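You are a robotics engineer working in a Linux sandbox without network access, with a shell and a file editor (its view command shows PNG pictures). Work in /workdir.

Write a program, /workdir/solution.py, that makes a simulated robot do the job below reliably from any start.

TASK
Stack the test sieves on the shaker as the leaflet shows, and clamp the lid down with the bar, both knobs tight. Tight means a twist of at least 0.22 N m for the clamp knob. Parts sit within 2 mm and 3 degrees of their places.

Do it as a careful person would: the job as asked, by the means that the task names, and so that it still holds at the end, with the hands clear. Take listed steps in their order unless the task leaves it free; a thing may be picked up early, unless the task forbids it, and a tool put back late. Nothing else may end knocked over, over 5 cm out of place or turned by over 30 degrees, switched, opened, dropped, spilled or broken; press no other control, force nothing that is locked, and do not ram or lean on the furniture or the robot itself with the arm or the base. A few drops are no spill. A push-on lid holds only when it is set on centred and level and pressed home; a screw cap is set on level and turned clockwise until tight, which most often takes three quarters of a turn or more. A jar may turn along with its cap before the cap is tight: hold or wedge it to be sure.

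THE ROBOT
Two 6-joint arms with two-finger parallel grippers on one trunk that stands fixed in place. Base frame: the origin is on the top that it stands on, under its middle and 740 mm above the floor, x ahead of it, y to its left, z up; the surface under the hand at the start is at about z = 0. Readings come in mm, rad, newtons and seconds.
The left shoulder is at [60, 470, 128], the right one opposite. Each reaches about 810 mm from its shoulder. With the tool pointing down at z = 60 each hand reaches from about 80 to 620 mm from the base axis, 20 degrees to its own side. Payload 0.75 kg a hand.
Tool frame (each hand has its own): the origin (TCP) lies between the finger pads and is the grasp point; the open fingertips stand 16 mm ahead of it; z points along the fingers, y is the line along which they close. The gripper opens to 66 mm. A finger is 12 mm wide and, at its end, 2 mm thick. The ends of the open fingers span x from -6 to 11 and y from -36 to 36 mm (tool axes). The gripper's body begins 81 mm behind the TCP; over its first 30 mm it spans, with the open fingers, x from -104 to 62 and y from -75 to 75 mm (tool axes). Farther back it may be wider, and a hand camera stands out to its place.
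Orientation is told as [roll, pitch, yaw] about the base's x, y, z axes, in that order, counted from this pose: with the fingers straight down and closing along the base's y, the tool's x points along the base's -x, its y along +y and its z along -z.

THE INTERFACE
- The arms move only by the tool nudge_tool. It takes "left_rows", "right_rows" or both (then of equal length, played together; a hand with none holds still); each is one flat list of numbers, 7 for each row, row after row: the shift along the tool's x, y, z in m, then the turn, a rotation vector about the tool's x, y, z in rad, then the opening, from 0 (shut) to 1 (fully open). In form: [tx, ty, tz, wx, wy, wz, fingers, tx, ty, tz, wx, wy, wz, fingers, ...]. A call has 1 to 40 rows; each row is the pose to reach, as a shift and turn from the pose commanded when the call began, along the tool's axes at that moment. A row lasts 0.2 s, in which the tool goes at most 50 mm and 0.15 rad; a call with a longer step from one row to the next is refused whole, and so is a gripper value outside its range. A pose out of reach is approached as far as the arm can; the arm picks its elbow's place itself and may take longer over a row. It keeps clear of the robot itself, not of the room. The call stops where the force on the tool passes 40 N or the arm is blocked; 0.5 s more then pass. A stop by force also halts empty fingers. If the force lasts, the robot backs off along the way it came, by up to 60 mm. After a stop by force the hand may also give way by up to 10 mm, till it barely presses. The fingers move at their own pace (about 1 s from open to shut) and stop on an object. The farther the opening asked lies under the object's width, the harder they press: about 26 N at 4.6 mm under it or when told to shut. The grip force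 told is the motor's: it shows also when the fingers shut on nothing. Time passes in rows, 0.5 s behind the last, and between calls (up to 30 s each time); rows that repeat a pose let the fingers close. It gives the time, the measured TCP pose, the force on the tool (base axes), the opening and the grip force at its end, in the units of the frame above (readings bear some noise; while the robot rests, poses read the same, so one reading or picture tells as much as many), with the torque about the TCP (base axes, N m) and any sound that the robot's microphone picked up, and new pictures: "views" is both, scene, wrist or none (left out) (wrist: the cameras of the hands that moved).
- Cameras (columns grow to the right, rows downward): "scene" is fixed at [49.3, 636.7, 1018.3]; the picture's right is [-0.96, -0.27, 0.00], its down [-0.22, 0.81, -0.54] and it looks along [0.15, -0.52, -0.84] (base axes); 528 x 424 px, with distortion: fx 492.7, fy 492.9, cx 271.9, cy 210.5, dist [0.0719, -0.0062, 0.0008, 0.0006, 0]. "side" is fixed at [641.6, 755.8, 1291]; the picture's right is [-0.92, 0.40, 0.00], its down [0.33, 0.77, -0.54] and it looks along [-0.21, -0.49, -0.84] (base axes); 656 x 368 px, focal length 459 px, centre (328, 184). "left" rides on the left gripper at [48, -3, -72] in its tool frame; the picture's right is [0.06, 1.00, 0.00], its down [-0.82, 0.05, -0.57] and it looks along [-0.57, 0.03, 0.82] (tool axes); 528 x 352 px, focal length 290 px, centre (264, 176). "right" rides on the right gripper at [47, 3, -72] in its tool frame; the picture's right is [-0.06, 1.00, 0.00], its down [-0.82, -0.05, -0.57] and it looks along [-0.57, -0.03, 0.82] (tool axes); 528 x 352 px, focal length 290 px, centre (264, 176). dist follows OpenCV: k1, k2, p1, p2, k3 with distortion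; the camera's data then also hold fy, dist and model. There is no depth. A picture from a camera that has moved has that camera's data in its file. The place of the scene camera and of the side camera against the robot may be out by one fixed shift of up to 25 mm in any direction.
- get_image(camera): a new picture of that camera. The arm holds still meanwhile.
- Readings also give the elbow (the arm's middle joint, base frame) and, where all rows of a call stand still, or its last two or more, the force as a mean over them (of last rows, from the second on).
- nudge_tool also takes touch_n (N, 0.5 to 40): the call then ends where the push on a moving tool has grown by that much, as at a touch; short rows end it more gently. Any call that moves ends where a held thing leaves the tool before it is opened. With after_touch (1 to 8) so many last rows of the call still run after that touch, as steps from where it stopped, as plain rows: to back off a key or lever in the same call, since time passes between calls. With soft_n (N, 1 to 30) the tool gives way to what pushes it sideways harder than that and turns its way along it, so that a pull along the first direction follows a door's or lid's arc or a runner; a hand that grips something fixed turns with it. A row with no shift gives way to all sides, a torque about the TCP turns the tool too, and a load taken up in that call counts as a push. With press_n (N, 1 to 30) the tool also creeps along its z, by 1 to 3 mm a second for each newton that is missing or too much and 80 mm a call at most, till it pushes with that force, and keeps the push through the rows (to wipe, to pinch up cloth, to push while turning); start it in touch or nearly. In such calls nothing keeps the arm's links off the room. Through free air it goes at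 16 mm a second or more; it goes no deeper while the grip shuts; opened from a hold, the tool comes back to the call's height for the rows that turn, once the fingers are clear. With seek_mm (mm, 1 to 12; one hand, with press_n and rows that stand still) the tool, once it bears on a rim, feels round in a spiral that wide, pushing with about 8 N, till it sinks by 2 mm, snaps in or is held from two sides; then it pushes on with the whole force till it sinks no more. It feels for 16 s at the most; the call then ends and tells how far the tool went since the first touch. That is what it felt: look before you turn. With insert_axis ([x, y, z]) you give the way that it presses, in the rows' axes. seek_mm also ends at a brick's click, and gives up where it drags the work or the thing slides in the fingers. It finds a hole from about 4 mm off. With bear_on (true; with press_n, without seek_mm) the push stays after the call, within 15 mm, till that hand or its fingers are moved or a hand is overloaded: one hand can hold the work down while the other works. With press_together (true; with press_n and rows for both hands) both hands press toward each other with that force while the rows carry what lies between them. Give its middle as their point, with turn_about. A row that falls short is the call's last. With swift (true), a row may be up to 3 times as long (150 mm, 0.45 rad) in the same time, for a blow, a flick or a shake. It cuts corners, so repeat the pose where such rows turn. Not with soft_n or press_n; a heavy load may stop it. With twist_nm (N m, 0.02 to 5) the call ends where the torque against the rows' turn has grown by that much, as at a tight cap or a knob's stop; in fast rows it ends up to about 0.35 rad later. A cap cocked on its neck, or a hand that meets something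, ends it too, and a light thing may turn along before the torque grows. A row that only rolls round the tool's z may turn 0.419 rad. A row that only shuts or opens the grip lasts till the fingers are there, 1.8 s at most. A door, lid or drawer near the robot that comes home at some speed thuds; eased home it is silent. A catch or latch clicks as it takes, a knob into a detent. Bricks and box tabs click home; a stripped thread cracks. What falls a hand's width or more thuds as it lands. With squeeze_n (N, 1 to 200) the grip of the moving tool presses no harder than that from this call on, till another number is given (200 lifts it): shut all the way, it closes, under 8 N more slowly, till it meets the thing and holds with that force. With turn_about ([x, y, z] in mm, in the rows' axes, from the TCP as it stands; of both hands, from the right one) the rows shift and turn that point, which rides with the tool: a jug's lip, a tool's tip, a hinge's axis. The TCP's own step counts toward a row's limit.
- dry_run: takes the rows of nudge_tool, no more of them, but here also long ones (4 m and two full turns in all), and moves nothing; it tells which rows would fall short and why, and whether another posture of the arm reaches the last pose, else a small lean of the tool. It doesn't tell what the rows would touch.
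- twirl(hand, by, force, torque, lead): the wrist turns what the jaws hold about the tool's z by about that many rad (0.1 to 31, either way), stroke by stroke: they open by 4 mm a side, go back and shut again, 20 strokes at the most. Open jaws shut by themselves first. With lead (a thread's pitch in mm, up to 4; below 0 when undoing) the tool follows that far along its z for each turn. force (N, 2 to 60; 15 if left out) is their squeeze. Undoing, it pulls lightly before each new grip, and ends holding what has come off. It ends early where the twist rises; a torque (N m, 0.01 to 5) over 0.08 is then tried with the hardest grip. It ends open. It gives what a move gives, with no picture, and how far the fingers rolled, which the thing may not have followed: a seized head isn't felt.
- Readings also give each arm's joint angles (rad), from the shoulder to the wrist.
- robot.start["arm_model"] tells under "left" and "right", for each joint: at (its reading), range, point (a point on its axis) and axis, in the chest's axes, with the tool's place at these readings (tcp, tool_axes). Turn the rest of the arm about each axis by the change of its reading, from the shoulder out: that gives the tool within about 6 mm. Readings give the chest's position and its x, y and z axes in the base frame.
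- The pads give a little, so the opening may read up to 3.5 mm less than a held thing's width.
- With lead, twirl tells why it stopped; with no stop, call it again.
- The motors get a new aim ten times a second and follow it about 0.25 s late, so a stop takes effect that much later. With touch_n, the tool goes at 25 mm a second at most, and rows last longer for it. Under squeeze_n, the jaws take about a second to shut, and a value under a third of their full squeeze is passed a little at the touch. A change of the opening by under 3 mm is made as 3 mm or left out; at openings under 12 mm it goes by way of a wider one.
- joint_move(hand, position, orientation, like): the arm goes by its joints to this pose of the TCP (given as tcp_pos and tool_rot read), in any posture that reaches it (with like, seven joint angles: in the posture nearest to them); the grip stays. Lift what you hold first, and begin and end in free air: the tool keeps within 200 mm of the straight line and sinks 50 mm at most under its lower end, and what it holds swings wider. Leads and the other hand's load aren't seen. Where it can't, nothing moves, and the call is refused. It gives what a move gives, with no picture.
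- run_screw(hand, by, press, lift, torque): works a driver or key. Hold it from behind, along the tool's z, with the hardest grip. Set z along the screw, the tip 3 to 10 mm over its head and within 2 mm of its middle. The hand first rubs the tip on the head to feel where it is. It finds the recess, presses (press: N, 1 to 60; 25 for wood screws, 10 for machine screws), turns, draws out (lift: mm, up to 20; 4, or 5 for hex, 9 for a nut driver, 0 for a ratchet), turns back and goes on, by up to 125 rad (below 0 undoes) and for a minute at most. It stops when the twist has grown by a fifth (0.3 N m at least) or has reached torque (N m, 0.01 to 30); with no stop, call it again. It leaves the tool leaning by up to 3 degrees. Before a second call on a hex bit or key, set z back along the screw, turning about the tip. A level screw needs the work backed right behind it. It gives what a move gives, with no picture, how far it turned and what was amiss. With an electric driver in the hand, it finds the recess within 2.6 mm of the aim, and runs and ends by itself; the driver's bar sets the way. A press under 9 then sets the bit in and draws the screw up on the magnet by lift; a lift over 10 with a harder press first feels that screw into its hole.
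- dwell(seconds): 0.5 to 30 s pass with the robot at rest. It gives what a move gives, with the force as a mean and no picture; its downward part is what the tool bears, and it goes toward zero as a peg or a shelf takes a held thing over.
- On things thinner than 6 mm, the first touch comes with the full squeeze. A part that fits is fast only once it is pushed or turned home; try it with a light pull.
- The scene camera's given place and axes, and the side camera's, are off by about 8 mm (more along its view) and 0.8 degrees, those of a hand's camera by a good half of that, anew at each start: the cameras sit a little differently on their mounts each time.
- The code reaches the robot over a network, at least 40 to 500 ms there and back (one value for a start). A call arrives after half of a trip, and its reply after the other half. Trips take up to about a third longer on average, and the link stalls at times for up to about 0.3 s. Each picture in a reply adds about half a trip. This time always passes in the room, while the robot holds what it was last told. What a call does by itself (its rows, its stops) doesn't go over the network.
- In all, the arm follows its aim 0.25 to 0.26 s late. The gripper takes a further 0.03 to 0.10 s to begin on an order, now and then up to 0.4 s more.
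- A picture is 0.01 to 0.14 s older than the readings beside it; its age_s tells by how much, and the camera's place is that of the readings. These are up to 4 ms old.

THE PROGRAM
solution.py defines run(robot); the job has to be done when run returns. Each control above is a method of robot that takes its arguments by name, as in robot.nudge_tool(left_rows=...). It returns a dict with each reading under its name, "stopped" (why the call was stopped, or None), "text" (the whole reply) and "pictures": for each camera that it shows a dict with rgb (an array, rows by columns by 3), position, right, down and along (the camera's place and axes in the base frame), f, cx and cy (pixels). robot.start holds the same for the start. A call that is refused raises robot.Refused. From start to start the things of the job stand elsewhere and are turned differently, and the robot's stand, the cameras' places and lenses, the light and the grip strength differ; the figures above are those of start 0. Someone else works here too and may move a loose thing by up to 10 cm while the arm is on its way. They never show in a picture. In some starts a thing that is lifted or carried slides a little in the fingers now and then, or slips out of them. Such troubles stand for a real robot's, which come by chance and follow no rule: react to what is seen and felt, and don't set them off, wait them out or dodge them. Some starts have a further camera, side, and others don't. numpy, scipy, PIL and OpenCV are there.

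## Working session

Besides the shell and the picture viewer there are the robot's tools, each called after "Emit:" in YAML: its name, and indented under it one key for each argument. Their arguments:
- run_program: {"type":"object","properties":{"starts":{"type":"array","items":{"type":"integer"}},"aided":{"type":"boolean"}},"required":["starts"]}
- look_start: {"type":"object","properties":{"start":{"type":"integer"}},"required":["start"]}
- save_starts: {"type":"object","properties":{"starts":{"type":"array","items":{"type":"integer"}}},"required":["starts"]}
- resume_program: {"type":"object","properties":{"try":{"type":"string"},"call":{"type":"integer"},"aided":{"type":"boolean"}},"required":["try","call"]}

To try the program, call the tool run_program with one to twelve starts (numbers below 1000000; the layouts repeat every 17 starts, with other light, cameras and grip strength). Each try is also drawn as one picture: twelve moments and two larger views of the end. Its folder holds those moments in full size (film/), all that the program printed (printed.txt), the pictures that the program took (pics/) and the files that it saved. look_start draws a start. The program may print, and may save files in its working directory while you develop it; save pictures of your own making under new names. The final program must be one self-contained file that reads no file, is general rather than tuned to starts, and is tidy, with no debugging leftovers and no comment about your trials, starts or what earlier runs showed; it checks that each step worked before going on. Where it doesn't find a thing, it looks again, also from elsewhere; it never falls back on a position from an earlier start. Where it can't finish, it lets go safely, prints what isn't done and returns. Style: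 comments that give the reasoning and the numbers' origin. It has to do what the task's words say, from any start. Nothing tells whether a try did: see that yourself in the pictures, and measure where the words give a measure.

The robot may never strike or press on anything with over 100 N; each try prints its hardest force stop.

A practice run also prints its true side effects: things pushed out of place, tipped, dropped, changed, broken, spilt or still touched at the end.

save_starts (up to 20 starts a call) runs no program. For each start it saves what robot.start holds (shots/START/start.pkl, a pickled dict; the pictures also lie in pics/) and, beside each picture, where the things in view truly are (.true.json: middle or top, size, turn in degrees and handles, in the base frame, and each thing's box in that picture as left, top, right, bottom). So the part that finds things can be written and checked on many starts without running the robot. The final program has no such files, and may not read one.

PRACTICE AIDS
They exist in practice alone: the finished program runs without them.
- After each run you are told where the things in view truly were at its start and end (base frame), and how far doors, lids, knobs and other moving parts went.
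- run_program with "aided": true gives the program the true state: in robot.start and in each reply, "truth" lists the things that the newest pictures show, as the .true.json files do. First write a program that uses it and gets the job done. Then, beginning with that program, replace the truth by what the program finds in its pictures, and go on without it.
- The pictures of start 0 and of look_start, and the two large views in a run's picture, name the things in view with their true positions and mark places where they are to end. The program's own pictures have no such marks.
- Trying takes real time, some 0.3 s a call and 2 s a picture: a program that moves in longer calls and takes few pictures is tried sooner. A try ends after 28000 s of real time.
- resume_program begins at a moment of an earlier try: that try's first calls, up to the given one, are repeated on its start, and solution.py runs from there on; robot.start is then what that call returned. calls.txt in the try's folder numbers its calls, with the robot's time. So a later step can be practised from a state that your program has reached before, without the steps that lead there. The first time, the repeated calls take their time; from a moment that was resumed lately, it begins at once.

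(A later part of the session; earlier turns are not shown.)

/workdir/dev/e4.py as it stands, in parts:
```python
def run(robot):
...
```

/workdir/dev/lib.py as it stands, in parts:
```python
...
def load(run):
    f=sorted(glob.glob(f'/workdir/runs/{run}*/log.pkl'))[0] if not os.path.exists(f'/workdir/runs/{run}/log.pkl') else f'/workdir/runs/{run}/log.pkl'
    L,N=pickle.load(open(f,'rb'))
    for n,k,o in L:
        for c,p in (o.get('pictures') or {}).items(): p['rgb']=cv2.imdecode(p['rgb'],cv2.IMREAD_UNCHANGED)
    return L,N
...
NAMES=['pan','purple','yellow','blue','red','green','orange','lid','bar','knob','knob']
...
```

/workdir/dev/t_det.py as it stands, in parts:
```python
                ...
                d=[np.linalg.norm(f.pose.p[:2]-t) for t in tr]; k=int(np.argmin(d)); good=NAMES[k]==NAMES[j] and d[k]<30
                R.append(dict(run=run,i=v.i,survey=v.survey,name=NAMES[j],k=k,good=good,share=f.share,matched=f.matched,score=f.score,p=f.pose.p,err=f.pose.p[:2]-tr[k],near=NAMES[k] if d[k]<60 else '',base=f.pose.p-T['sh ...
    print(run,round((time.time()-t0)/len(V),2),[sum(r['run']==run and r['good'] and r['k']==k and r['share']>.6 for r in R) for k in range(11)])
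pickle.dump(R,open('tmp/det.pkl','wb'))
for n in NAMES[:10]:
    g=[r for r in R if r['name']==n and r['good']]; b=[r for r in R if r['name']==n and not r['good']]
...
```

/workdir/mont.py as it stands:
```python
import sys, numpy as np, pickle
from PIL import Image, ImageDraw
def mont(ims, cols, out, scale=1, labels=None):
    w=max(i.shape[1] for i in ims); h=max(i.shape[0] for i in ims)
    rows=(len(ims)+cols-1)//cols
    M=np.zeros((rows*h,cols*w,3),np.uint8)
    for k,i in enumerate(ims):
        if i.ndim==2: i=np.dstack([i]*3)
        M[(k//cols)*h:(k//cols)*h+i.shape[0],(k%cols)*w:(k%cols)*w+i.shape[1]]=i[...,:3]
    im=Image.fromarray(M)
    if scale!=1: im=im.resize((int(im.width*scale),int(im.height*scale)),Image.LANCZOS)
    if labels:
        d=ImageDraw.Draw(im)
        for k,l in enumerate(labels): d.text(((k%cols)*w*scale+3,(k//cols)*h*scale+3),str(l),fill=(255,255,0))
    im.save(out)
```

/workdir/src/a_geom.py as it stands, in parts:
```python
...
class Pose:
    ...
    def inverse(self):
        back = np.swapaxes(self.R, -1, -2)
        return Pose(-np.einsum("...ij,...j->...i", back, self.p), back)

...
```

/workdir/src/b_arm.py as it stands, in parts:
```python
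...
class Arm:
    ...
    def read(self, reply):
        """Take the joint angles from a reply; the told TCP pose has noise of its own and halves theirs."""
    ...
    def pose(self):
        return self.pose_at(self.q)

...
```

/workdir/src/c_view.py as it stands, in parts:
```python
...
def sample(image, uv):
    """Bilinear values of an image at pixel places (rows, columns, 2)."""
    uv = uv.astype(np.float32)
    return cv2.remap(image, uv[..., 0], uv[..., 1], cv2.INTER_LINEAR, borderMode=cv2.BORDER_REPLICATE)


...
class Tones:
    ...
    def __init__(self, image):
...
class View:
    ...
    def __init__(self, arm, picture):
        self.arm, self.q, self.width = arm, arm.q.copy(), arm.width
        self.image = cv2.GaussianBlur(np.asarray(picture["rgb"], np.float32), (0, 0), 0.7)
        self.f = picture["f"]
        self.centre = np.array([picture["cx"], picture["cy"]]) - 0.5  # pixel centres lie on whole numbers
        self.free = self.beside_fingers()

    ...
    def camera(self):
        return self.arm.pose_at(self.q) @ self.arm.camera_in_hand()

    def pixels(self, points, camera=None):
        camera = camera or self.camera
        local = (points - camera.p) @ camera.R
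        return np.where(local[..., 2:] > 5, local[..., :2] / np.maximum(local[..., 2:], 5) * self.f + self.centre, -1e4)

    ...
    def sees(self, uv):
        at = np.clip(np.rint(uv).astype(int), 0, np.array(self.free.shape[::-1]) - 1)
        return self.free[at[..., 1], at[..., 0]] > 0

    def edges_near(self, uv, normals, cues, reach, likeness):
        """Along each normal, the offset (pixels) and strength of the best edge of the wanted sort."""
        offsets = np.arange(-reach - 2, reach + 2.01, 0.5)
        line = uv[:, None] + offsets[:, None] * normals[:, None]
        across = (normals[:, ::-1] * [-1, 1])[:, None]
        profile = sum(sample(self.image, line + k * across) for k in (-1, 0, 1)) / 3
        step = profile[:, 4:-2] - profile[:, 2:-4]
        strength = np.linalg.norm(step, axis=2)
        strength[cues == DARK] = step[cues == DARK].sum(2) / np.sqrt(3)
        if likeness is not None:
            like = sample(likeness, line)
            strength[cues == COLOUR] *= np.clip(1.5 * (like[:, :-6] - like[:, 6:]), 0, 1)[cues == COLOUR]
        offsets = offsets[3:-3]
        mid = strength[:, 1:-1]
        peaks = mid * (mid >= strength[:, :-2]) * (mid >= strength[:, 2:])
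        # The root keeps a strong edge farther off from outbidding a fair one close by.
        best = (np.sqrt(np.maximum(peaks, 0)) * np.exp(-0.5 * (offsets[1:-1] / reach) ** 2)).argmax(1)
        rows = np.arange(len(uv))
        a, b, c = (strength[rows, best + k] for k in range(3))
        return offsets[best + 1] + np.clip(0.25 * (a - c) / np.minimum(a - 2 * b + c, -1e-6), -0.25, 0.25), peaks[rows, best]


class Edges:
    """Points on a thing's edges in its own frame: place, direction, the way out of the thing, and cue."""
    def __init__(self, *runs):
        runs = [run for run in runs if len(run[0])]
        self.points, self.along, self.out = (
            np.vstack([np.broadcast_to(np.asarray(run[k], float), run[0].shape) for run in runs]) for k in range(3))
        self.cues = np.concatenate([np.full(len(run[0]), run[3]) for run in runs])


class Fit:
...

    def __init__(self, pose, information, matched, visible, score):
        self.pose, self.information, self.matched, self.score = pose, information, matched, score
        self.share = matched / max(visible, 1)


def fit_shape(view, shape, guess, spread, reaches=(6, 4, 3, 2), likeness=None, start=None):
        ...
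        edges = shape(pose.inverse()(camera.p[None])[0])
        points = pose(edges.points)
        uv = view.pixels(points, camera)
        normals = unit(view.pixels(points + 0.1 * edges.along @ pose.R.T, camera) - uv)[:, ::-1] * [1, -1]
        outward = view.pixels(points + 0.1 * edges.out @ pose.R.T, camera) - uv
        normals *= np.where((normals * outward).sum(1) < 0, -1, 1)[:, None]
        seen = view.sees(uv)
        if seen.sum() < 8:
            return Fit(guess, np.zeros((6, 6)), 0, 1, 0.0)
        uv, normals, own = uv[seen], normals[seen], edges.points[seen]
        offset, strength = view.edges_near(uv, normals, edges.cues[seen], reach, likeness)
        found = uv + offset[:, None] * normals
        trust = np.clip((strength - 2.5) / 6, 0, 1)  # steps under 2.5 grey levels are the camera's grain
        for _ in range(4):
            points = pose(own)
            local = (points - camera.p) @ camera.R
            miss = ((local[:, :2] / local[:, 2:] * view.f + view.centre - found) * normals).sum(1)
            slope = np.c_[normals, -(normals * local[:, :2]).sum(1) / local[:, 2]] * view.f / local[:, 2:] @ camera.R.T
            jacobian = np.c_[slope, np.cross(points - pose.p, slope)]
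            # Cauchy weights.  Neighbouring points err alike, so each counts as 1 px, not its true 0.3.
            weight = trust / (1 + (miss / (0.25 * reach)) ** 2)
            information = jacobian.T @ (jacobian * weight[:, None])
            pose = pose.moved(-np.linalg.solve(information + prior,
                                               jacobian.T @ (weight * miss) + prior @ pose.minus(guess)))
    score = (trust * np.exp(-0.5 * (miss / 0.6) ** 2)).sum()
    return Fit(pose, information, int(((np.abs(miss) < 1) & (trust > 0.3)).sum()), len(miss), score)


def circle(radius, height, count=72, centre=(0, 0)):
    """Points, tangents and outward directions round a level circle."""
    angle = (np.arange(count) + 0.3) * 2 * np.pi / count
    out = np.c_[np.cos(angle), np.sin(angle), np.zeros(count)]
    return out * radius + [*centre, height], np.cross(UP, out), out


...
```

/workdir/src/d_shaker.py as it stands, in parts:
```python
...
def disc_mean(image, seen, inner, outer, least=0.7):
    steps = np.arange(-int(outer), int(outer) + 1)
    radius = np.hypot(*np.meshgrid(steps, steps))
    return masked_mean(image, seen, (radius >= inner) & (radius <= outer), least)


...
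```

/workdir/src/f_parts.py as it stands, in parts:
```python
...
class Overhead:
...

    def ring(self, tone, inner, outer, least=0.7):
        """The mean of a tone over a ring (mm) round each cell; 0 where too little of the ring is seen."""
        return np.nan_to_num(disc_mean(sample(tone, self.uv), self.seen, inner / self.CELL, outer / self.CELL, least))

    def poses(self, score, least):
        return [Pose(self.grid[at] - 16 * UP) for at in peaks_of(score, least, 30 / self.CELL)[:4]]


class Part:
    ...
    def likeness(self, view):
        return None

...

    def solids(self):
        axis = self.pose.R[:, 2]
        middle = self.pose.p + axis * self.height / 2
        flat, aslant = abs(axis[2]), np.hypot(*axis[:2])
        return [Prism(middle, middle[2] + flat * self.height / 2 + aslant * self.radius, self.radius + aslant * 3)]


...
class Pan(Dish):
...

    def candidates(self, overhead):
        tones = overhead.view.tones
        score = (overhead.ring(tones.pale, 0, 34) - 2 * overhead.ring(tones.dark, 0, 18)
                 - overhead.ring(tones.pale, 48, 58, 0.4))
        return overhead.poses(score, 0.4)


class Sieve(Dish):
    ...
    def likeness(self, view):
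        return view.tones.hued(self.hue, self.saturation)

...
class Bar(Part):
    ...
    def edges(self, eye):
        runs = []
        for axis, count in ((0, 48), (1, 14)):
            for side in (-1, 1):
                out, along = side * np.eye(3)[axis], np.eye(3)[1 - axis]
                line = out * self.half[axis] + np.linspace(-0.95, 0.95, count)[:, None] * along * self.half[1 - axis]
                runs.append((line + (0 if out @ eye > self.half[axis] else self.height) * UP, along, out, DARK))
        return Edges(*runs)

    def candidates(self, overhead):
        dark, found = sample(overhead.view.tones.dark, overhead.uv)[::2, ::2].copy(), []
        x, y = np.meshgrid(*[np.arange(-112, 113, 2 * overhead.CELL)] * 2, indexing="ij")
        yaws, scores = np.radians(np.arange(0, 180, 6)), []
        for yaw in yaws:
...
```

View /workdir/tmp/a.png

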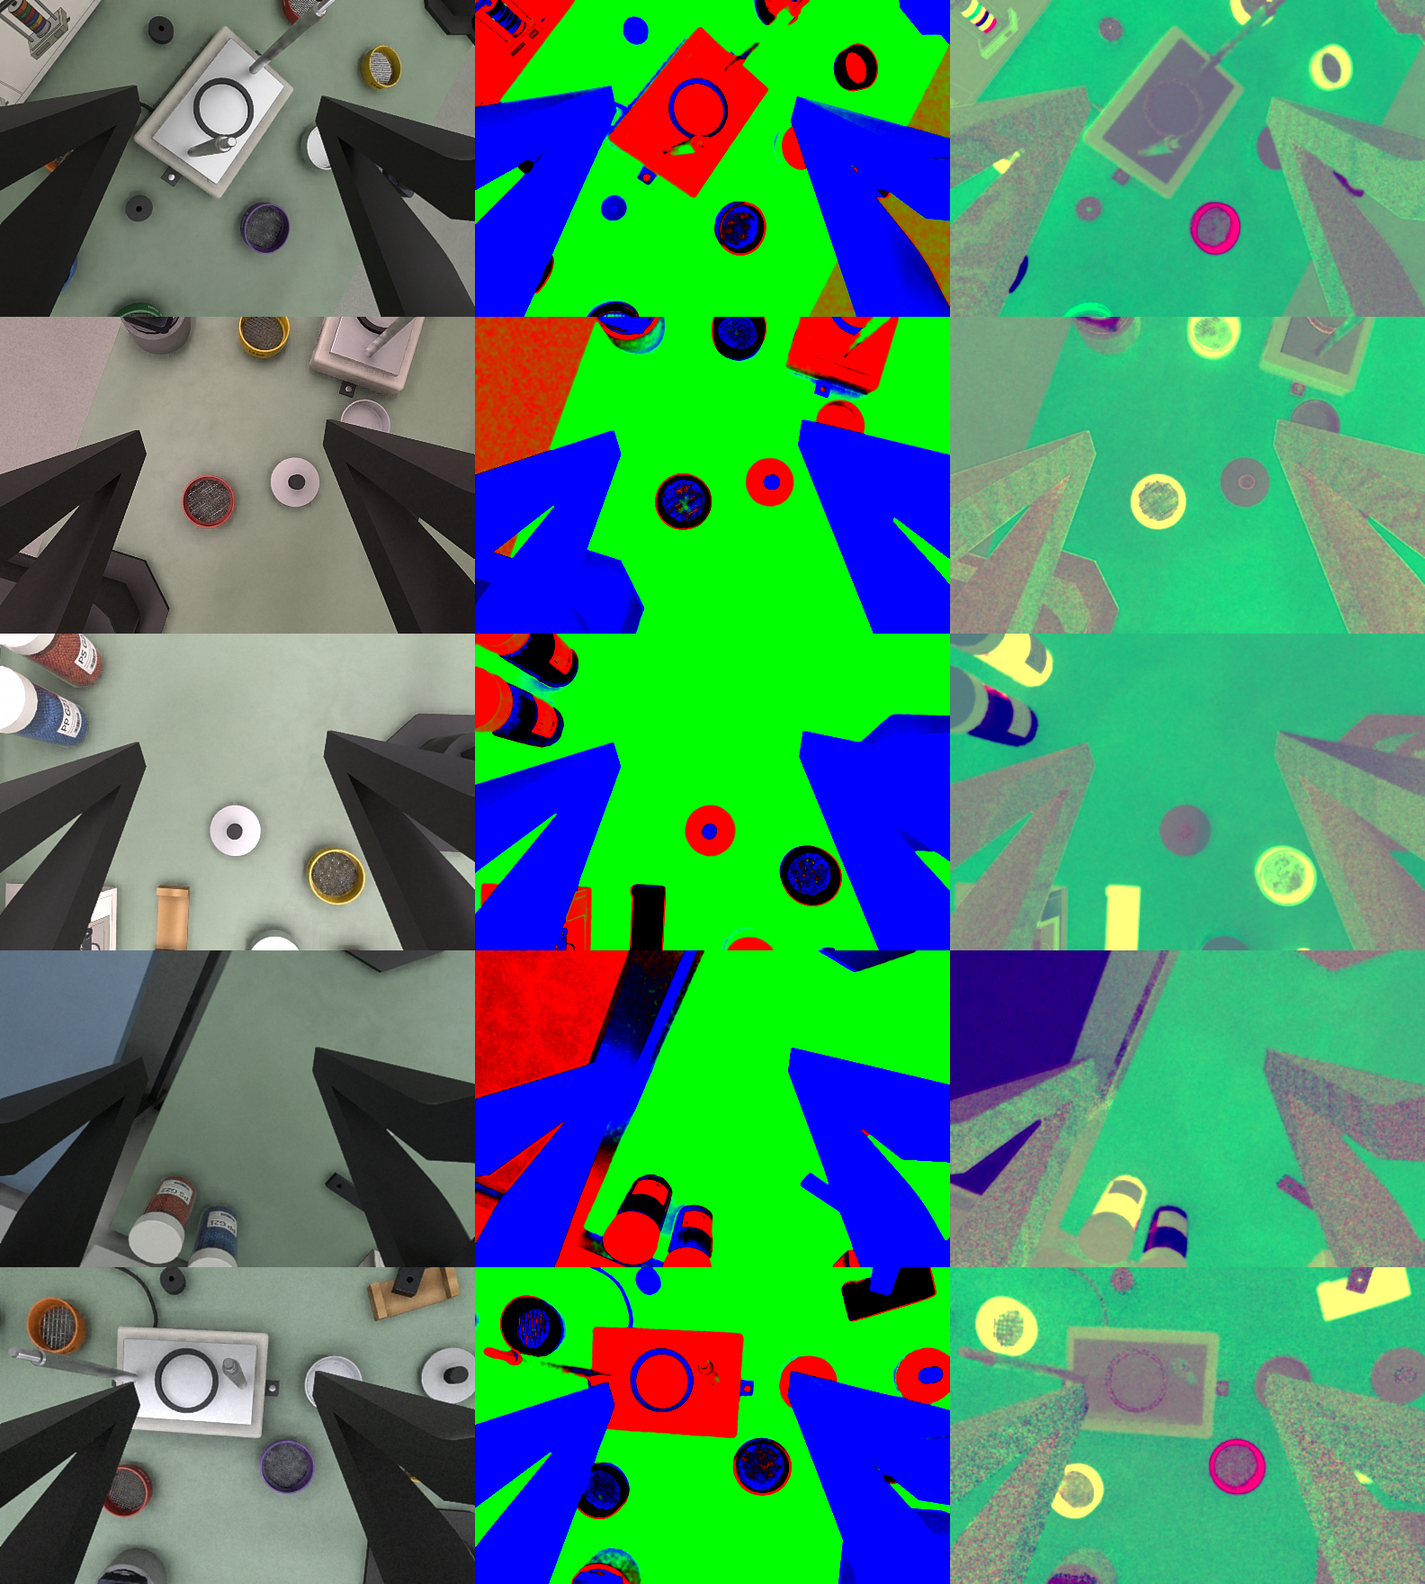

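```bash
cd /workdir && python3 - <<'EOF'
s=open('src/c_view.py').read()
s=s.replace('''    def edges_near(self''','''    def mean_at(self, tone, points):
        """The mean of a tone over those of the points that the picture shows; 0 if under a third."""
        uv = self.pixels(points)
        seen = self.sees(uv)
        return float(sample(tone, uv[None])[0, seen].mean()) if seen.mean() > 0.33 else 0.0

    def edges_near(self''')
s=s.replace('''    def __init__(self, pose, information, matched, visible, score):
        self.pose, self.information, self.matched, self.score = pose, information, matched, score
        self.share = matched / max(visible, 1)
''','''    def __init__(self, pose, information, matched, visible, total, score):
        self.pose, self.information, self.matched, self.score = pose, information, matched, score
        self.share, self.in_view = matched / max(visible, 1), visible / total
''').replace("np.zeros((6, 6)), 0, 1, 0.0)","np.zeros((6, 6)), 0, 0, 1, 0.0)").replace(".sum()), len(miss), score)",".sum()), len(miss), len(seen), score)")
open('src/c_view.py','w').write(s)
s=open('src/f_parts.py').read()
s=s.replace('''    def solids(self):
        axis''','''    def agreement(self, view, pose):
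        """How well (0 to 1) the worst of its faces shows the tone that it would have at this pose."""
        return min(view.mean_at(tone, pose(points)) for points, tone in self.faces(view))

    def bench_round(self, view, pose):
        """The share of bare bench just outside its outline."""
        edges = self.edges(pose.inverse()(view.camera.p[None])[0])
        return view.mean_at(view.tones.bare, pose(edges.points + 9 * edges.out)[:edges.first_run])

    def solids(self):
        axis''')
s=s.replace('''    def candidates(self, overhead):
        tones = overhead.view.tones
        score = (overhead.ring(tones.pale, 0, 34) - 2''','''    def faces(self, view):
        return [(circle(radius, self.height, 24)[0], view.tones.pale) for radius in (6, 20, 30, 37)]

    def candidates(self, overhead):
        tones = overhead.view.tones
        score = (overhead.ring(tones.pale, 0, 34) - 2''')
s=s.replace('''overhead.ring(tones.pale, 48, 58, 0.4))
        return overhead.poses(score, 0.4)''','''overhead.ring(1 - tones.bare, 48, 58, 0.4, 1))
        return overhead.poses(score, 0.35)''')
s=s.replace('''overhead.ring(tones.pale, 48, 58, 0.4))
        return overhead.poses(score, 0.35)''','''overhead.ring(1 - tones.bare, 48, 58, 0.4, 1))
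        return overhead.poses(score, 0.3)''')
s=s.replace('''    def ring(self, tone, inner, outer, least=0.7):
        """The mean of a tone over a ring (mm) round each cell; 0 where too little of the ring is seen."""
        return np.nan_to_num(disc_mean(sample(tone, self.uv), self.seen, inner / self.CELL, outer / self.CELL, least))''','''    def ring(self, tone, inner, outer, least=0.7, unseen=0.0):
        """The mean of a tone over a ring (mm) round each cell, where at least so much of the ring is seen."""
        return np.nan_to_num(disc_mean(sample(tone, self.uv), self.seen, inner / self.CELL, outer / self.CELL, least), nan=unseen)''')
s=s.replace('''    def candidates(self, overhead):
        paint =''','''    def faces(self, view):
        paint = self.likeness(view)
        # From afar the rim is a pixel wide and blurred: take the best of the pixels about it.
        return [(circle(38.7, self.height, 36)[0], cv2.dilate(paint, np.ones((3, 3), np.uint8))),
                (circle(12, 17, 12)[0], 1 - paint)]

    def candidates(self, overhead):
        paint =''')
s=s.replace('''    def candidates(self, overhead):
        tones = overhead.view.tones
        score = (np.minimum(overhead.ring(tones.pale, 20''','''    def faces(self, view):
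        return [(circle(32, self.disc_top, 24)[0], view.tones.pale), (circle(7, self.height, 12)[0], view.tones.dark)]

    def candidates(self, overhead):
        tones = overhead.view.tones
        score = (np.minimum(overhead.ring(tones.pale, 20''')
s=s.replace('''    def candidates(self, overhead):
        tones = overhead.view.tones
        score = np.minimum(overhead.ring(tones.dark, 0, 16)''','''    def faces(self, view):
        return [(circle(radius, self.height, 16)[0], view.tones.dark) for radius in (8, 14)]

    def candidates(self, overhead):
        tones = overhead.view.tones
        score = np.minimum(overhead.ring(tones.dark, 0, 16)''')
s=s.replace('''        return Edges(*runs)

    def candidates''','''        return Edges(*runs)

    def faces(self, view):
        return [(np.linspace([x, -88, self.height], [x, 88, self.height], 30), view.tones.dark) for x in (-9, 9)]

    def candidates''')
open('src/f_parts.py','w').write(s)
s=open('src/c_view.py').read()
s=s.replace('''        self.cues = np.concatenate([np.full(len(run[0]), run[3]) for run in runs])
''','''        self.cues = np.concatenate([np.full(len(run[0]), run[3]) for run in runs])
        self.first_run = len(runs[0][0])
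''')
open('src/c_view.py','w').write(s)
s=open('dev/t_det.py').read()
s=s.replace("score=f.score,","score=f.score,ag=p.agreement(v,f.pose),br=p.bench_round(v,f.pose),iv=f.in_view,sig=np.sqrt(np.linalg.eigvalsh(np.linalg.inv(f.information+np.diag(1/p.spread**2))[:2,:2]).max()),")
s=s[:s.index("    print(run,round")]+"pickle.dump(R,open('tmp/det.pkl','wb'))\n"
open('dev/t_det.py','w').write(s)
EOF
cat > dev/t_det2.py <<'EOF'
exec(open('dev/lib.py').read())
R=pickle.load(open('tmp/det.pkl','rb'))
for n in NAMES[:10]:
    g=[r for r in R if r['name']==n and r['good'] and r['iv']>.75]; b=[r for r in R if r['name']==n and not r['good'] and r['iv']>.75]
    print(n,len(g),*[(k,np.percentile([r[k] for r in g],[0,5,20,50])) for k in ('share','ag','br')],'sig',np.percentile([r['sig'] for r in g],[50,95,100]))
    print('    bad',len(b),[(r['run'][9:],r['i'],*[round(float(r[k]),2) for k in ('share','ag','br','sig')],r['near'],r['base'][:2].astype(int).tolist()) for r in sorted(b,key=lambda r:-r['share']*r['ag']*r['br'])[:3]])
EOF
python3 dev/t_det.py; python3 dev/t_det2.py
```

```text
pan 150 ('share', array([0.11, 0.14, 0.62, 0.79])) ('ag', array([0.04, 0.4 , 0.7 , 0.94])) ('br', array([0.5 , 0.69, 0.79, 0.98])) sig [0.67 1.38 1.98]
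    bad 590 [('1', 33, 0.59, 0.97, 0.47, 1.93, '', [580, 85]), ('13', 29, 0.52, 0.93, 0.44, 0.99, '', [570, 277]), ('13', 24, 0.44, 0.91, 0.52, 0.87, '', [571, 276])]
purple 98 ('share', array([0.38, 0.42, 0.48, 0.53])) ('ag', array([0.63, 0.77, 0.85, 0.92])) ('br', array([0.86, 0.95, 1.  , 1.  ])) sig [0.68 1.43 1.66]
    bad 0 []
yellow 71 ('share', array([0.55, 0.6 , 0.63, 0.73])) ('ag', array([0.7 , 0.88, 0.97, 0.99])) ('br', array([0.69, 0.79, 1.  , 1.  ])) sig [0.64 1.67 1.78]
    bad 6 [('13', 9, 0.21, 0.23, 0.49, 2.32, '', [182, -188]), ('10', 6, 0.12, 0.14, 0.8, 3.18, '', [60, -170]), ('13', 17, 0.09, 0.14, 0.93, 2.98, '', [161, -292])]
blue 64 ('share', array([0.47, 0.52, 0.61, 0.68])) ('ag', array([0.52, 0.8 , 0.93, 1.  ])) ('br', array([0.83, 0.9 , 0.95, 1.  ])) sig [0.51 1.64 1.81]
    bad 6 [('8', 59, 0.11, 0.32, 0.6, 1.59, '', [597, -602]), ('6', 50, 0.1, 0.21, 0.72, 3.02, '', [526, 483]), ('7', 12, 0.15, 0.12, 0.74, 2.34, '', [380, 497])]
red 101 ('share', array([0.37, 0.51, 0.58, 0.63])) ('ag', array([0.46, 0.76, 0.87, 0.96])) ('br', array([0.89, 0.96, 1.  , 1.  ])) sig [0.63 1.55 1.79]
    bad 4 [('9', 16, 0.1, 0.15, 0.75, 2.98, '', [246, -302]), ('9', 16, 0.08, 0.13, 0.73, 3.76, '', [328, -310]), ('10', 6, 0.08, 0.12, 0.7, 2.66, '', [166, -263])]
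green 53 ('share', array([0.5 , 0.54, 0.57, 0.66])) ('ag', array([0.82, 0.87, 0.94, 0.99])) ('br', array([0.81, 0.86, 1.  , 1.  ])) sig [0.57 1.77 1.8 ]
    bad 1 [('7', 45, 0.09, 0.14, 0.73, 3.27, '', [223, 514])]
orange 102 ('share', array([0.49, 0.57, 0.64, 0.74])) ('ag', array([0.7 , 0.78, 0.9 , 0.99])) ('br', array([0.21, 0.76, 0.9 , 1.  ])) sig [0.65 1.41 2.06]
    bad 1 [('5', 29, 0.12, 0.17, 0.73, 1.98, '', [132, -48])]
lid 79 ('share', array([0.52, 0.81, 0.95, 1.  ])) ('ag', array([0.  , 0.12, 0.43, 0.84])) ('br', array([0.87, 0.98, 1.  , 1.  ])) sig [0.69 1.66 2.05]
    bad 1 [('2', 66, 0.18, 0.0, 0.81, 1.58, 'lid', [160, -44])]
bar 60 ('share', array([0.36, 0.51, 0.86, 1.  ])) ('ag', array([0.46, 0.6 , 0.8 , 1.  ])) ('br', array([0.  , 0.51, 0.76, 1.  ])) sig [2.13 5.67 6.92]
    bad 75 [('0', 46, 0.78, 0.88, 1.0, 3.17, 'bar', [422, -261]), ('8', 37, 0.76, 0.83, 1.0, 15.0, 'bar', [405, -273]), ('5', 50, 0.78, 0.84, 0.92, 4.93, 'bar', [500, -87])]
knob 199 ('share', array([0.35, 0.48, 0.98, 1.  ])) ('ag', array([0.01, 0.35, 0.57, 0.98])) ('br', array([0.53, 0.92, 1.  , 1.  ])) sig [0.91 1.94 2.28]
    bad 233 [('6', 63, 0.6, 1.0, 0.83, 1.21, '', [565, -281]), ('13', 61, 0.6, 1.0, 0.81, 1.46, '', [448, -259]), ('1', 18, 0.58, 1.0, 0.82, 2.14, '', [571, -351])]
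```

```bash
cd /workdir; ls; ls src dev runs; wc -l src/*.py; cat src/a_geom.py src/b_arm.py
```

```text
build.py
dev
mont.py
pics
runs
shots
solution.py
src
start0
tmp
dev:
ba0.py
ba1.py
ba2.py
cal0.py
cal1.py
cal2.py
cal3.py
cal4.py
cal5.py
dims.py
dr.py
dr2.py
e1.py
e2.py
e3.py
e4.py
e_common.py
ef.py
fr0.py
fr1.py
fr2.py
harness.py
kin.py
lib.py
sh0.py
shk.py
t_det.py
t_det2.py
t_shk.py
x0.py
x2.py
x3.py
x4.py

runs:
002_start16
003_start0
004_start0
005_start0
005_start14
006_start0
007_start0
008_start0
009_start0
010_start0
011_start0
011_start4
012_start1
012_start10
012_start11
012_start13
012_start16
012_start2
012_start3
012_start5
012_start6
012_start7
012_start8
012_start9

src:
a_geom.py
b_arm.py
c_view.py
d_shaker.py
e_room.py
f_parts.py
g_cell.py
   91 src/a_geom.py
  240 src/b_arm.py
  199 src/c_view.py
  169 src/d_shaker.py
  125 src/e_room.py
  183 src/f_parts.py
  132 src/g_cell.py
 1139 total
from functools import cached_property

import cv2
import numpy as np
from scipy.optimize import least_squares
from scipy.sparse.csgraph import dijkstra
from scipy.spatial.transform import Rotation

# ---------------------------------------------------------------- poses

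UP = np.array([0.0, 0.0, 1.0])
FINGERS_DOWN = np.diag([-1.0, 1.0, -1.0])  # the tool's axes at roll = pitch = yaw = 0


class Failure(Exception):
    """A step did not work; the text says which."""


def turn(axis, angle):
    """Rotation matrices about x (0), y (1) or z (2), for one angle or an array of them."""
    angle = np.asarray(angle, float)
    i, j = (axis + 1) % 3, (axis + 2) % 3
    m = np.zeros(angle.shape + (3, 3))
    m[..., axis, axis] = 1.0
    m[..., i, i] = m[..., j, j] = np.cos(angle)
    m[..., j, i] = np.sin(angle)
    m[..., i, j] = -np.sin(angle)
    return m


def from_rotvec(w):
    return Rotation.from_rotvec(w).as_matrix()


def to_rotvec(m):
    return Rotation.from_matrix(m).as_rotvec()


def unit(v):
    return v / (np.linalg.norm(v, axis=-1, keepdims=True) + 1e-12)


class Pose:
    """A place p (mm) and axes R (columns), or an array of such."""

    def __init__(self, p=(0, 0, 0), R=np.eye(3)):
        p, R = np.asarray(p, float), np.asarray(R, float)
        shape = np.broadcast_shapes(p.shape[:-1], R.shape[:-2])
        self.p, self.R = np.broadcast_to(p, shape + (3,)), np.broadcast_to(R, shape + (3, 3))

    def __matmul__(self, other):
        return Pose(self.p + np.einsum("...ij,...j->...i", self.R, other.p), self.R @ other.R)

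    def __getitem__(self, index):
        return Pose(self.p[index], self.R[index])

    def __call__(self, points):
        """Points (n, 3) of this frame, in the outer one."""
        return self.p[..., None, :] + points @ np.swapaxes(self.R, -1, -2)

    def inverse(self):
        back = np.swapaxes(self.R, -1, -2)
        return Pose(-np.einsum("...ij,...j->...i", back, self.p), back)

    def shifted(self, by):
        return Pose(self.p + by, self.R)

    def moved(self, twist):
        """Shifted by twist[:3] and turned in place by twist[3:], both in outer axes."""
        return Pose(self.p + twist[:3], from_rotvec(twist[3:]) @ self.R)

    def minus(self, other):
        """The twist that takes other to this pose."""
        return np.concatenate([self.p - other.p, to_rotvec(self.R @ np.swapaxes(other.R, -1, -2))], -1)

    def lean(self):
        """Degrees between its z and the vertical."""
        return np.degrees(np.arccos(min(1.0, abs(self.R[2, 2]))))

    def yaw(self):
        return np.arctan2(self.R[1, 0], self.R[0, 0])


def yawed(angle):
    return Pose(R=turn(2, angle))


def hand_axes(yaw, pitch=0.0, roll=0.0):
    """Axes of a hand that points down; a negative pitch swings the fingers the way its camera looks."""
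    return turn(2, yaw) @ turn(1, pitch) @ turn(0, roll) @ FINGERS_DOWN


# ---------------------------------------------------------------- the arms

FULL_OPENING = 66.0
JOINTS = [0, 1, 3, 4, 5, 6]  # the third of the seven told angles is always 0
WAIST_LIMIT = 1.33  # farther inward the controller refuses: "would meet the robot's body"
# Half of each joint's dead band, measured by stepping it to and fro (degrees).
DEAD_BAND = np.radians([0.14, 0.9, 0.35, 0.08, 0.12, 0.08])
DROOP = np.radians([0, -0.6, 0, 0, 0, 0])  # the shoulder hangs this far under its aim
ROW_MM, ROW_RAD = 30.0, 0.11  # top pace: leaves room under a row's limits for the dead-band jumps

# An arm's calibration: joint zeros (6), the hand camera's error (6), the base's pose in the
# shaker's frame (6), and the give of shoulder, elbow and wrist per metre of overhang (3).
ZERO, MOUNT, BASE, GIVE = slice(0, 6), slice(6, 12), slice(12, 18), slice(18, 21)
# Spread of each before any picture, after the robot's description.  The waist's zero is the
# same thing as a turn of the base, and the base's x, y and yaw are wholly open.
CALIBRATION_SPREAD = np.array([1e-4, 0.015, 0.015, 0.08, 0.03, 0.08, 4, 4, 4, 0.007, 0.007, 0.007,
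                               300, 300, 1.5, 0.003, 0.003, 0.5, 0.01, 0.01, 0.01])


class Chain:
    """Nominal kinematics of one arm, sized from robot.start["arm_model"]."""

    def __init__(self, start, name):
        model = start["arm_model"][name]
        points, axes = np.array(model["point"]), np.array(model["axis"])
        self.sign = np.sign(axes[0, 2])  # the left arm's waist and roll joints count the other way
        self.shoulder = points[1] + start["chest position"]
        self.upper = np.linalg.norm(points[3] - points[1])
        self.fore = np.linalg.norm(points[5] - points[3])
        self.hand = np.linalg.norm(model["tcp"] - points[5])
        reach = points[3] - points[1]
        waist = self.sign * model["at"][0]
        # The upper arm is cranked: at a reading of 0 it already leans forward by this much.
        self.crank = np.arctan2(reach[0] * np.cos(waist) + reach[1] * np.sin(waist), reach[2]) - model["at"][1]
        self.low, self.high = np.array(model["range"])[JOINTS].T
        self.high[0] = WAIST_LIMIT

    def links(self, q):
        """Elbow, wrist and tool pose for joint angles (..., 6)."""
        s = self.sign
        R = turn(2, s * q[..., 0]) @ turn(1, q[..., 1] + self.crank)
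        elbow = self.shoulder + self.upper * R[..., 2]
        R = R @ turn(1, q[..., 2] - self.crank)
        wrist = elbow + self.fore * R[..., 2]
        R = R @ turn(2, s * q[..., 3]) @ turn(1, q[..., 4])
        return elbow, wrist, Pose(wrist + self.hand * R[..., 2], R @ turn(2, s * q[..., 5]))

    def forward(self, q):
        return self.links(q)[2]

    def inverse(self, pose):
        """Elbow-up joint angles for a pose or an array of them; NaN where it is too far."""
        s = self.sign
        w = pose.p - self.hand * pose.R[..., 2] - self.shoulder
        waist, out = np.arctan2(w[..., 1], w[..., 0]), np.hypot(w[..., 0], w[..., 1])
        cos = (out ** 2 + w[..., 2] ** 2 - self.upper ** 2 - self.fore ** 2) / (2 * self.upper * self.fore)
        bend = np.arccos(np.where(np.abs(cos) < 1, cos, np.nan))
        lean = np.arctan2(out, w[..., 2]) - np.arctan2(self.fore * np.sin(bend), self.upper + self.fore * np.cos(bend))
        m = np.swapaxes(turn(2, waist) @ turn(1, lean + bend), -1, -2) @ pose.R
        return np.stack([s * waist, lean - self.crank, bend + self.crank, s * np.arctan2(m[..., 1, 2], m[..., 0, 2]),
                         np.arccos(np.clip(m[..., 2, 2], -1, 1)), s * np.arctan2(m[..., 2, 1], -m[..., 2, 0])], -1)

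    def jacobian(self, q):
        return self.forward(q + 1e-5 * np.eye(6)).minus(self.forward(q)).T / 1e-5

    def slack(self, q):
        """How far (rad) the nearest joint is from its end, a straight elbow counting as one."""
        ends = np.minimum(q - self.low, self.high - q).min(-1)
        return np.nan_to_num(np.minimum(ends, (q[..., 2] - self.crank) / 3), nan=-1.0)


class Arm:
    """One arm: where it truly is, given its calibration, and how to get it somewhere exactly.

    Joint angles q are always the motors'; poses are true ones, in the shaker's frame.
    """

    def __init__(self, robot, name):
        self.robot, self.name = robot, name
        self.chain = Chain(robot.start, name)
        self.calibration = np.zeros(21)
        self.sightings = []  # pictures of the shaker that the calibration rests on
        self.bench_colour = BENCH_GREEN  # as this hand's camera shows it
        self.read(robot.start)
        self.mount = self.told_pose(robot.start).inverse() @ told_camera(robot.start["pictures"][name])
        self.opening = FULL_OPENING
        self.aim = self.q.copy()  # the joint angles that stand commanded
        self.droop = DROOP.copy()  # aim minus reading, friction apart
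        self.band = DEAD_BAND.copy()
        self.held = None  # the Part in the fingers

    # -- where it is

    def told_pose(self, reply):
        return Pose(reply[self.name + "_tcp_pos"], hand_axes(*reply[self.name + "_tool_rot"][::-1]))

    def read(self, reply):
        """Take the joint angles from a reply; the told TCP pose has noise of its own and halves theirs."""
        q = np.array(reply[self.name + "_joint angles"])[JOINTS]
        weight = np.array([5.0] * 3 + [1300.0] * 3)  # 0.2 mm and 0.75 mrad of noise
        system = np.vstack([self.chain.jacobian(q) * weight[:, None], 1400 * np.eye(6)])
        gap = self.told_pose(reply).minus(self.chain.forward(q)) * weight
        self.q = q + np.linalg.lstsq(system, np.r_[gap, np.zeros(6)], rcond=None)[0]
        self.width = reply[self.name + "_width"]
        self.reply = reply

    def joint_error(self, q, calibration):
        """True minus read joint angles."""
        pitch = np.cumsum(q[..., [1, 2, 4]], -1) + [self.chain.crank, 0, 0]
        overhang = np.cumsum((np.sin(pitch) * [0.3, 0.3, 0.12])[..., ::-1], -1)[..., ::-1]
        error = np.zeros(q.shape) + calibration[ZERO]
        error[..., [1, 2, 4]] += calibration[GIVE] * overhang
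        return error

    def base(self, calibration=None):
        return Pose().moved((self.calibration if calibration is None else calibration)[BASE])

    def pose_at(self, q, calibration=None):
        calibration = self.calibration if calibration is None else calibration
        return self.base(calibration) @ self.chain.forward(q + self.joint_error(q, calibration))

    def camera_in_hand(self, calibration=None):
        return self.mount.moved((self.calibration if calibration is None else calibration)[MOUNT])

    def angles_for(self, pose):
        true = self.chain.inverse(self.base().inverse() @ pose)
        return true - self.joint_error(true - self.calibration[ZERO], self.calibration)

    @property
    def pose(self):
        return self.pose_at(self.q)

    @property
    def shoulder(self):
        return self.base()(self.chain.shoulder[None])[0]

    # -- moving

    def send(self, aims, **options):
        """Command the joint aims one after the other.  Returns why they were cut short, or None."""
        aims = np.vstack([self.aim, aims])
        poses = self.chain.forward(aims)
        steps = poses[1:].minus(poses[:-1])
        # A row may go 50 mm and 0.15 rad: split what is longer.
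        pieces = 1 + np.maximum(np.linalg.norm(steps[:, :3], axis=1) / 42, np.linalg.norm(steps[:, 3:], axis=1) / 0.135)
        aims = np.vstack([np.linspace(a, b, int(n) + 1)[1:] for a, b, n in zip(aims, aims[1:], pieces)])
        while len(aims):
            poses = self.chain.forward(self.aim).inverse() @ self.chain.forward(aims)
            turns = Rotation.from_matrix(poses.R)
            # A call's turns must stay under half a circle, or they would run the other way round.
            count = min(40, int(np.argmax(np.r_[turns.magnitude() > 2.8, True])))
            rows = np.c_[poses.p / 1000, turns.as_rotvec(), np.full(len(aims), self.opening / FULL_OPENING)]
            reply = self.robot.nudge_tool(**{self.name + "_rows": rows[:count].ravel().tolist()}, **options)
            self.read(reply)
            self.aim, aims = aims[count - 1], aims[count:]
            trouble = reply["stopped"] or next((reply[key] for key in reply if "out of reach" in key), None)
            if trouble:
                self.lose_aim()
                return trouble
        return None

    def lose_aim(self):
        """After a stop, the controller aims at about where the arm is."""
        self.aim, self.droop = self.q.copy(), DROOP.copy()

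    def follow(self, path, rest=2, learn=True, **options):
        """Run through the joint angles of path, each joint aimed one dead band ahead of its motion.

        With learn, the way is through free air, so that what is missed at its end is droop or friction.
        """
        aims, last, way = [], self.q, np.zeros(6)
        for q in path:
            way = np.clip(way + (q - last) / np.radians(0.2), -1, 1)
            aims.append(q + self.droop + way * self.band)
            last = q
        # Left aimed ahead, a joint would creep on for seconds; aimed at the middle of its band, it stands.
        trouble = self.send(np.array(aims + [aims[-1]] * rest + [last + self.droop]), **options)
        if learn and not trouble:
            miss = np.clip(last - self.q, -0.02, 0.02)
            self.droop = np.clip(self.droop + 0.4 * miss, DROOP - 0.04, DROOP + 0.04)
            self.band = np.clip(self.band + 0.15 * miss * way * (np.abs(way) == 1), 0.5 * DEAD_BAND, 1.6 * DEAD_BAND)
        return trouble

    def eased(self, angles_along, pace):
        """Joint angles, one set a row, along a curve over 0..1: gentle at both ends, at most pace mm a row."""
        poses = self.chain.forward(angles_along(np.linspace(0, 1, 13)))
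        steps = poses[1:].minus(poses[:-1])
        rows = 12 * max(np.linalg.norm(steps[:, :3], axis=1).max() / pace,
                        np.linalg.norm(steps[:, 3:], axis=1).max() / ROW_RAD)
        speed = np.ones(int(np.ceil(rows)) + 2)
        speed[0] = speed[-1] = 0.35
        speed[1] = speed[-2] = 0.7
        return angles_along(np.cumsum(speed) / speed.sum())

    def swing(self, q, pace=ROW_MM):
        """Go to the joint angles q, all joints in step."""
        first = self.q
        return self.follow(self.eased(lambda t: first + t[:, None] * (q - first), pace))

    def slide(self, pose, pace=10.0, **options):
        """Go to the pose in a straight line."""
        first = self.pose
        twist = pose.minus(first)

        def along(t):
            q = self.angles_for(Pose(first.p + t[:, None] * twist[:3], from_rotvec(t[:, None] * twist[3:]) @ first.R))
            # A stretched arm may start just outside what the model reaches: go by the joints there.
            return np.where(np.isnan(q), self.q + t[:, None] * (self.angles_for(pose) - self.q), q)

        if self.chain.slack(self.angles_for(pose)) <= 0:
            return "out of reach"
        return self.follow(self.eased(along, pace), **options)

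    def settle(self, pose, within=0.5, tries=6, pace=10.0):
        """Slide to the pose and correct until it is met.  True if it is.

        Height gets three times the tolerance: it is the coarsest axis, and contact ends a descent anyway.
        """
        for _ in range(tries):
            if self.slide(pose, pace):
                return False
            miss = self.pose.minus(pose)
            if max(np.hypot(*miss[:2]), abs(miss[2]) / 3, 50 * np.linalg.norm(miss[3:])) < within:
                return True
        return False

    def grip(self, opening, **options):
        """Set the fingers' opening (mm); a row that does only that lasts until they are there."""
        self.opening = opening
        return self.send(np.array([self.aim] * 3), **options)

    def look(self):
        return View(self, self.robot.get_image(camera=self.name)["pictures"][self.name])


def told_camera(picture):
    axes = np.array([picture["right"], picture["down"], picture["along"]]).T
    return Pose(picture["position"], Rotation.from_matrix(axes).as_matrix())
```

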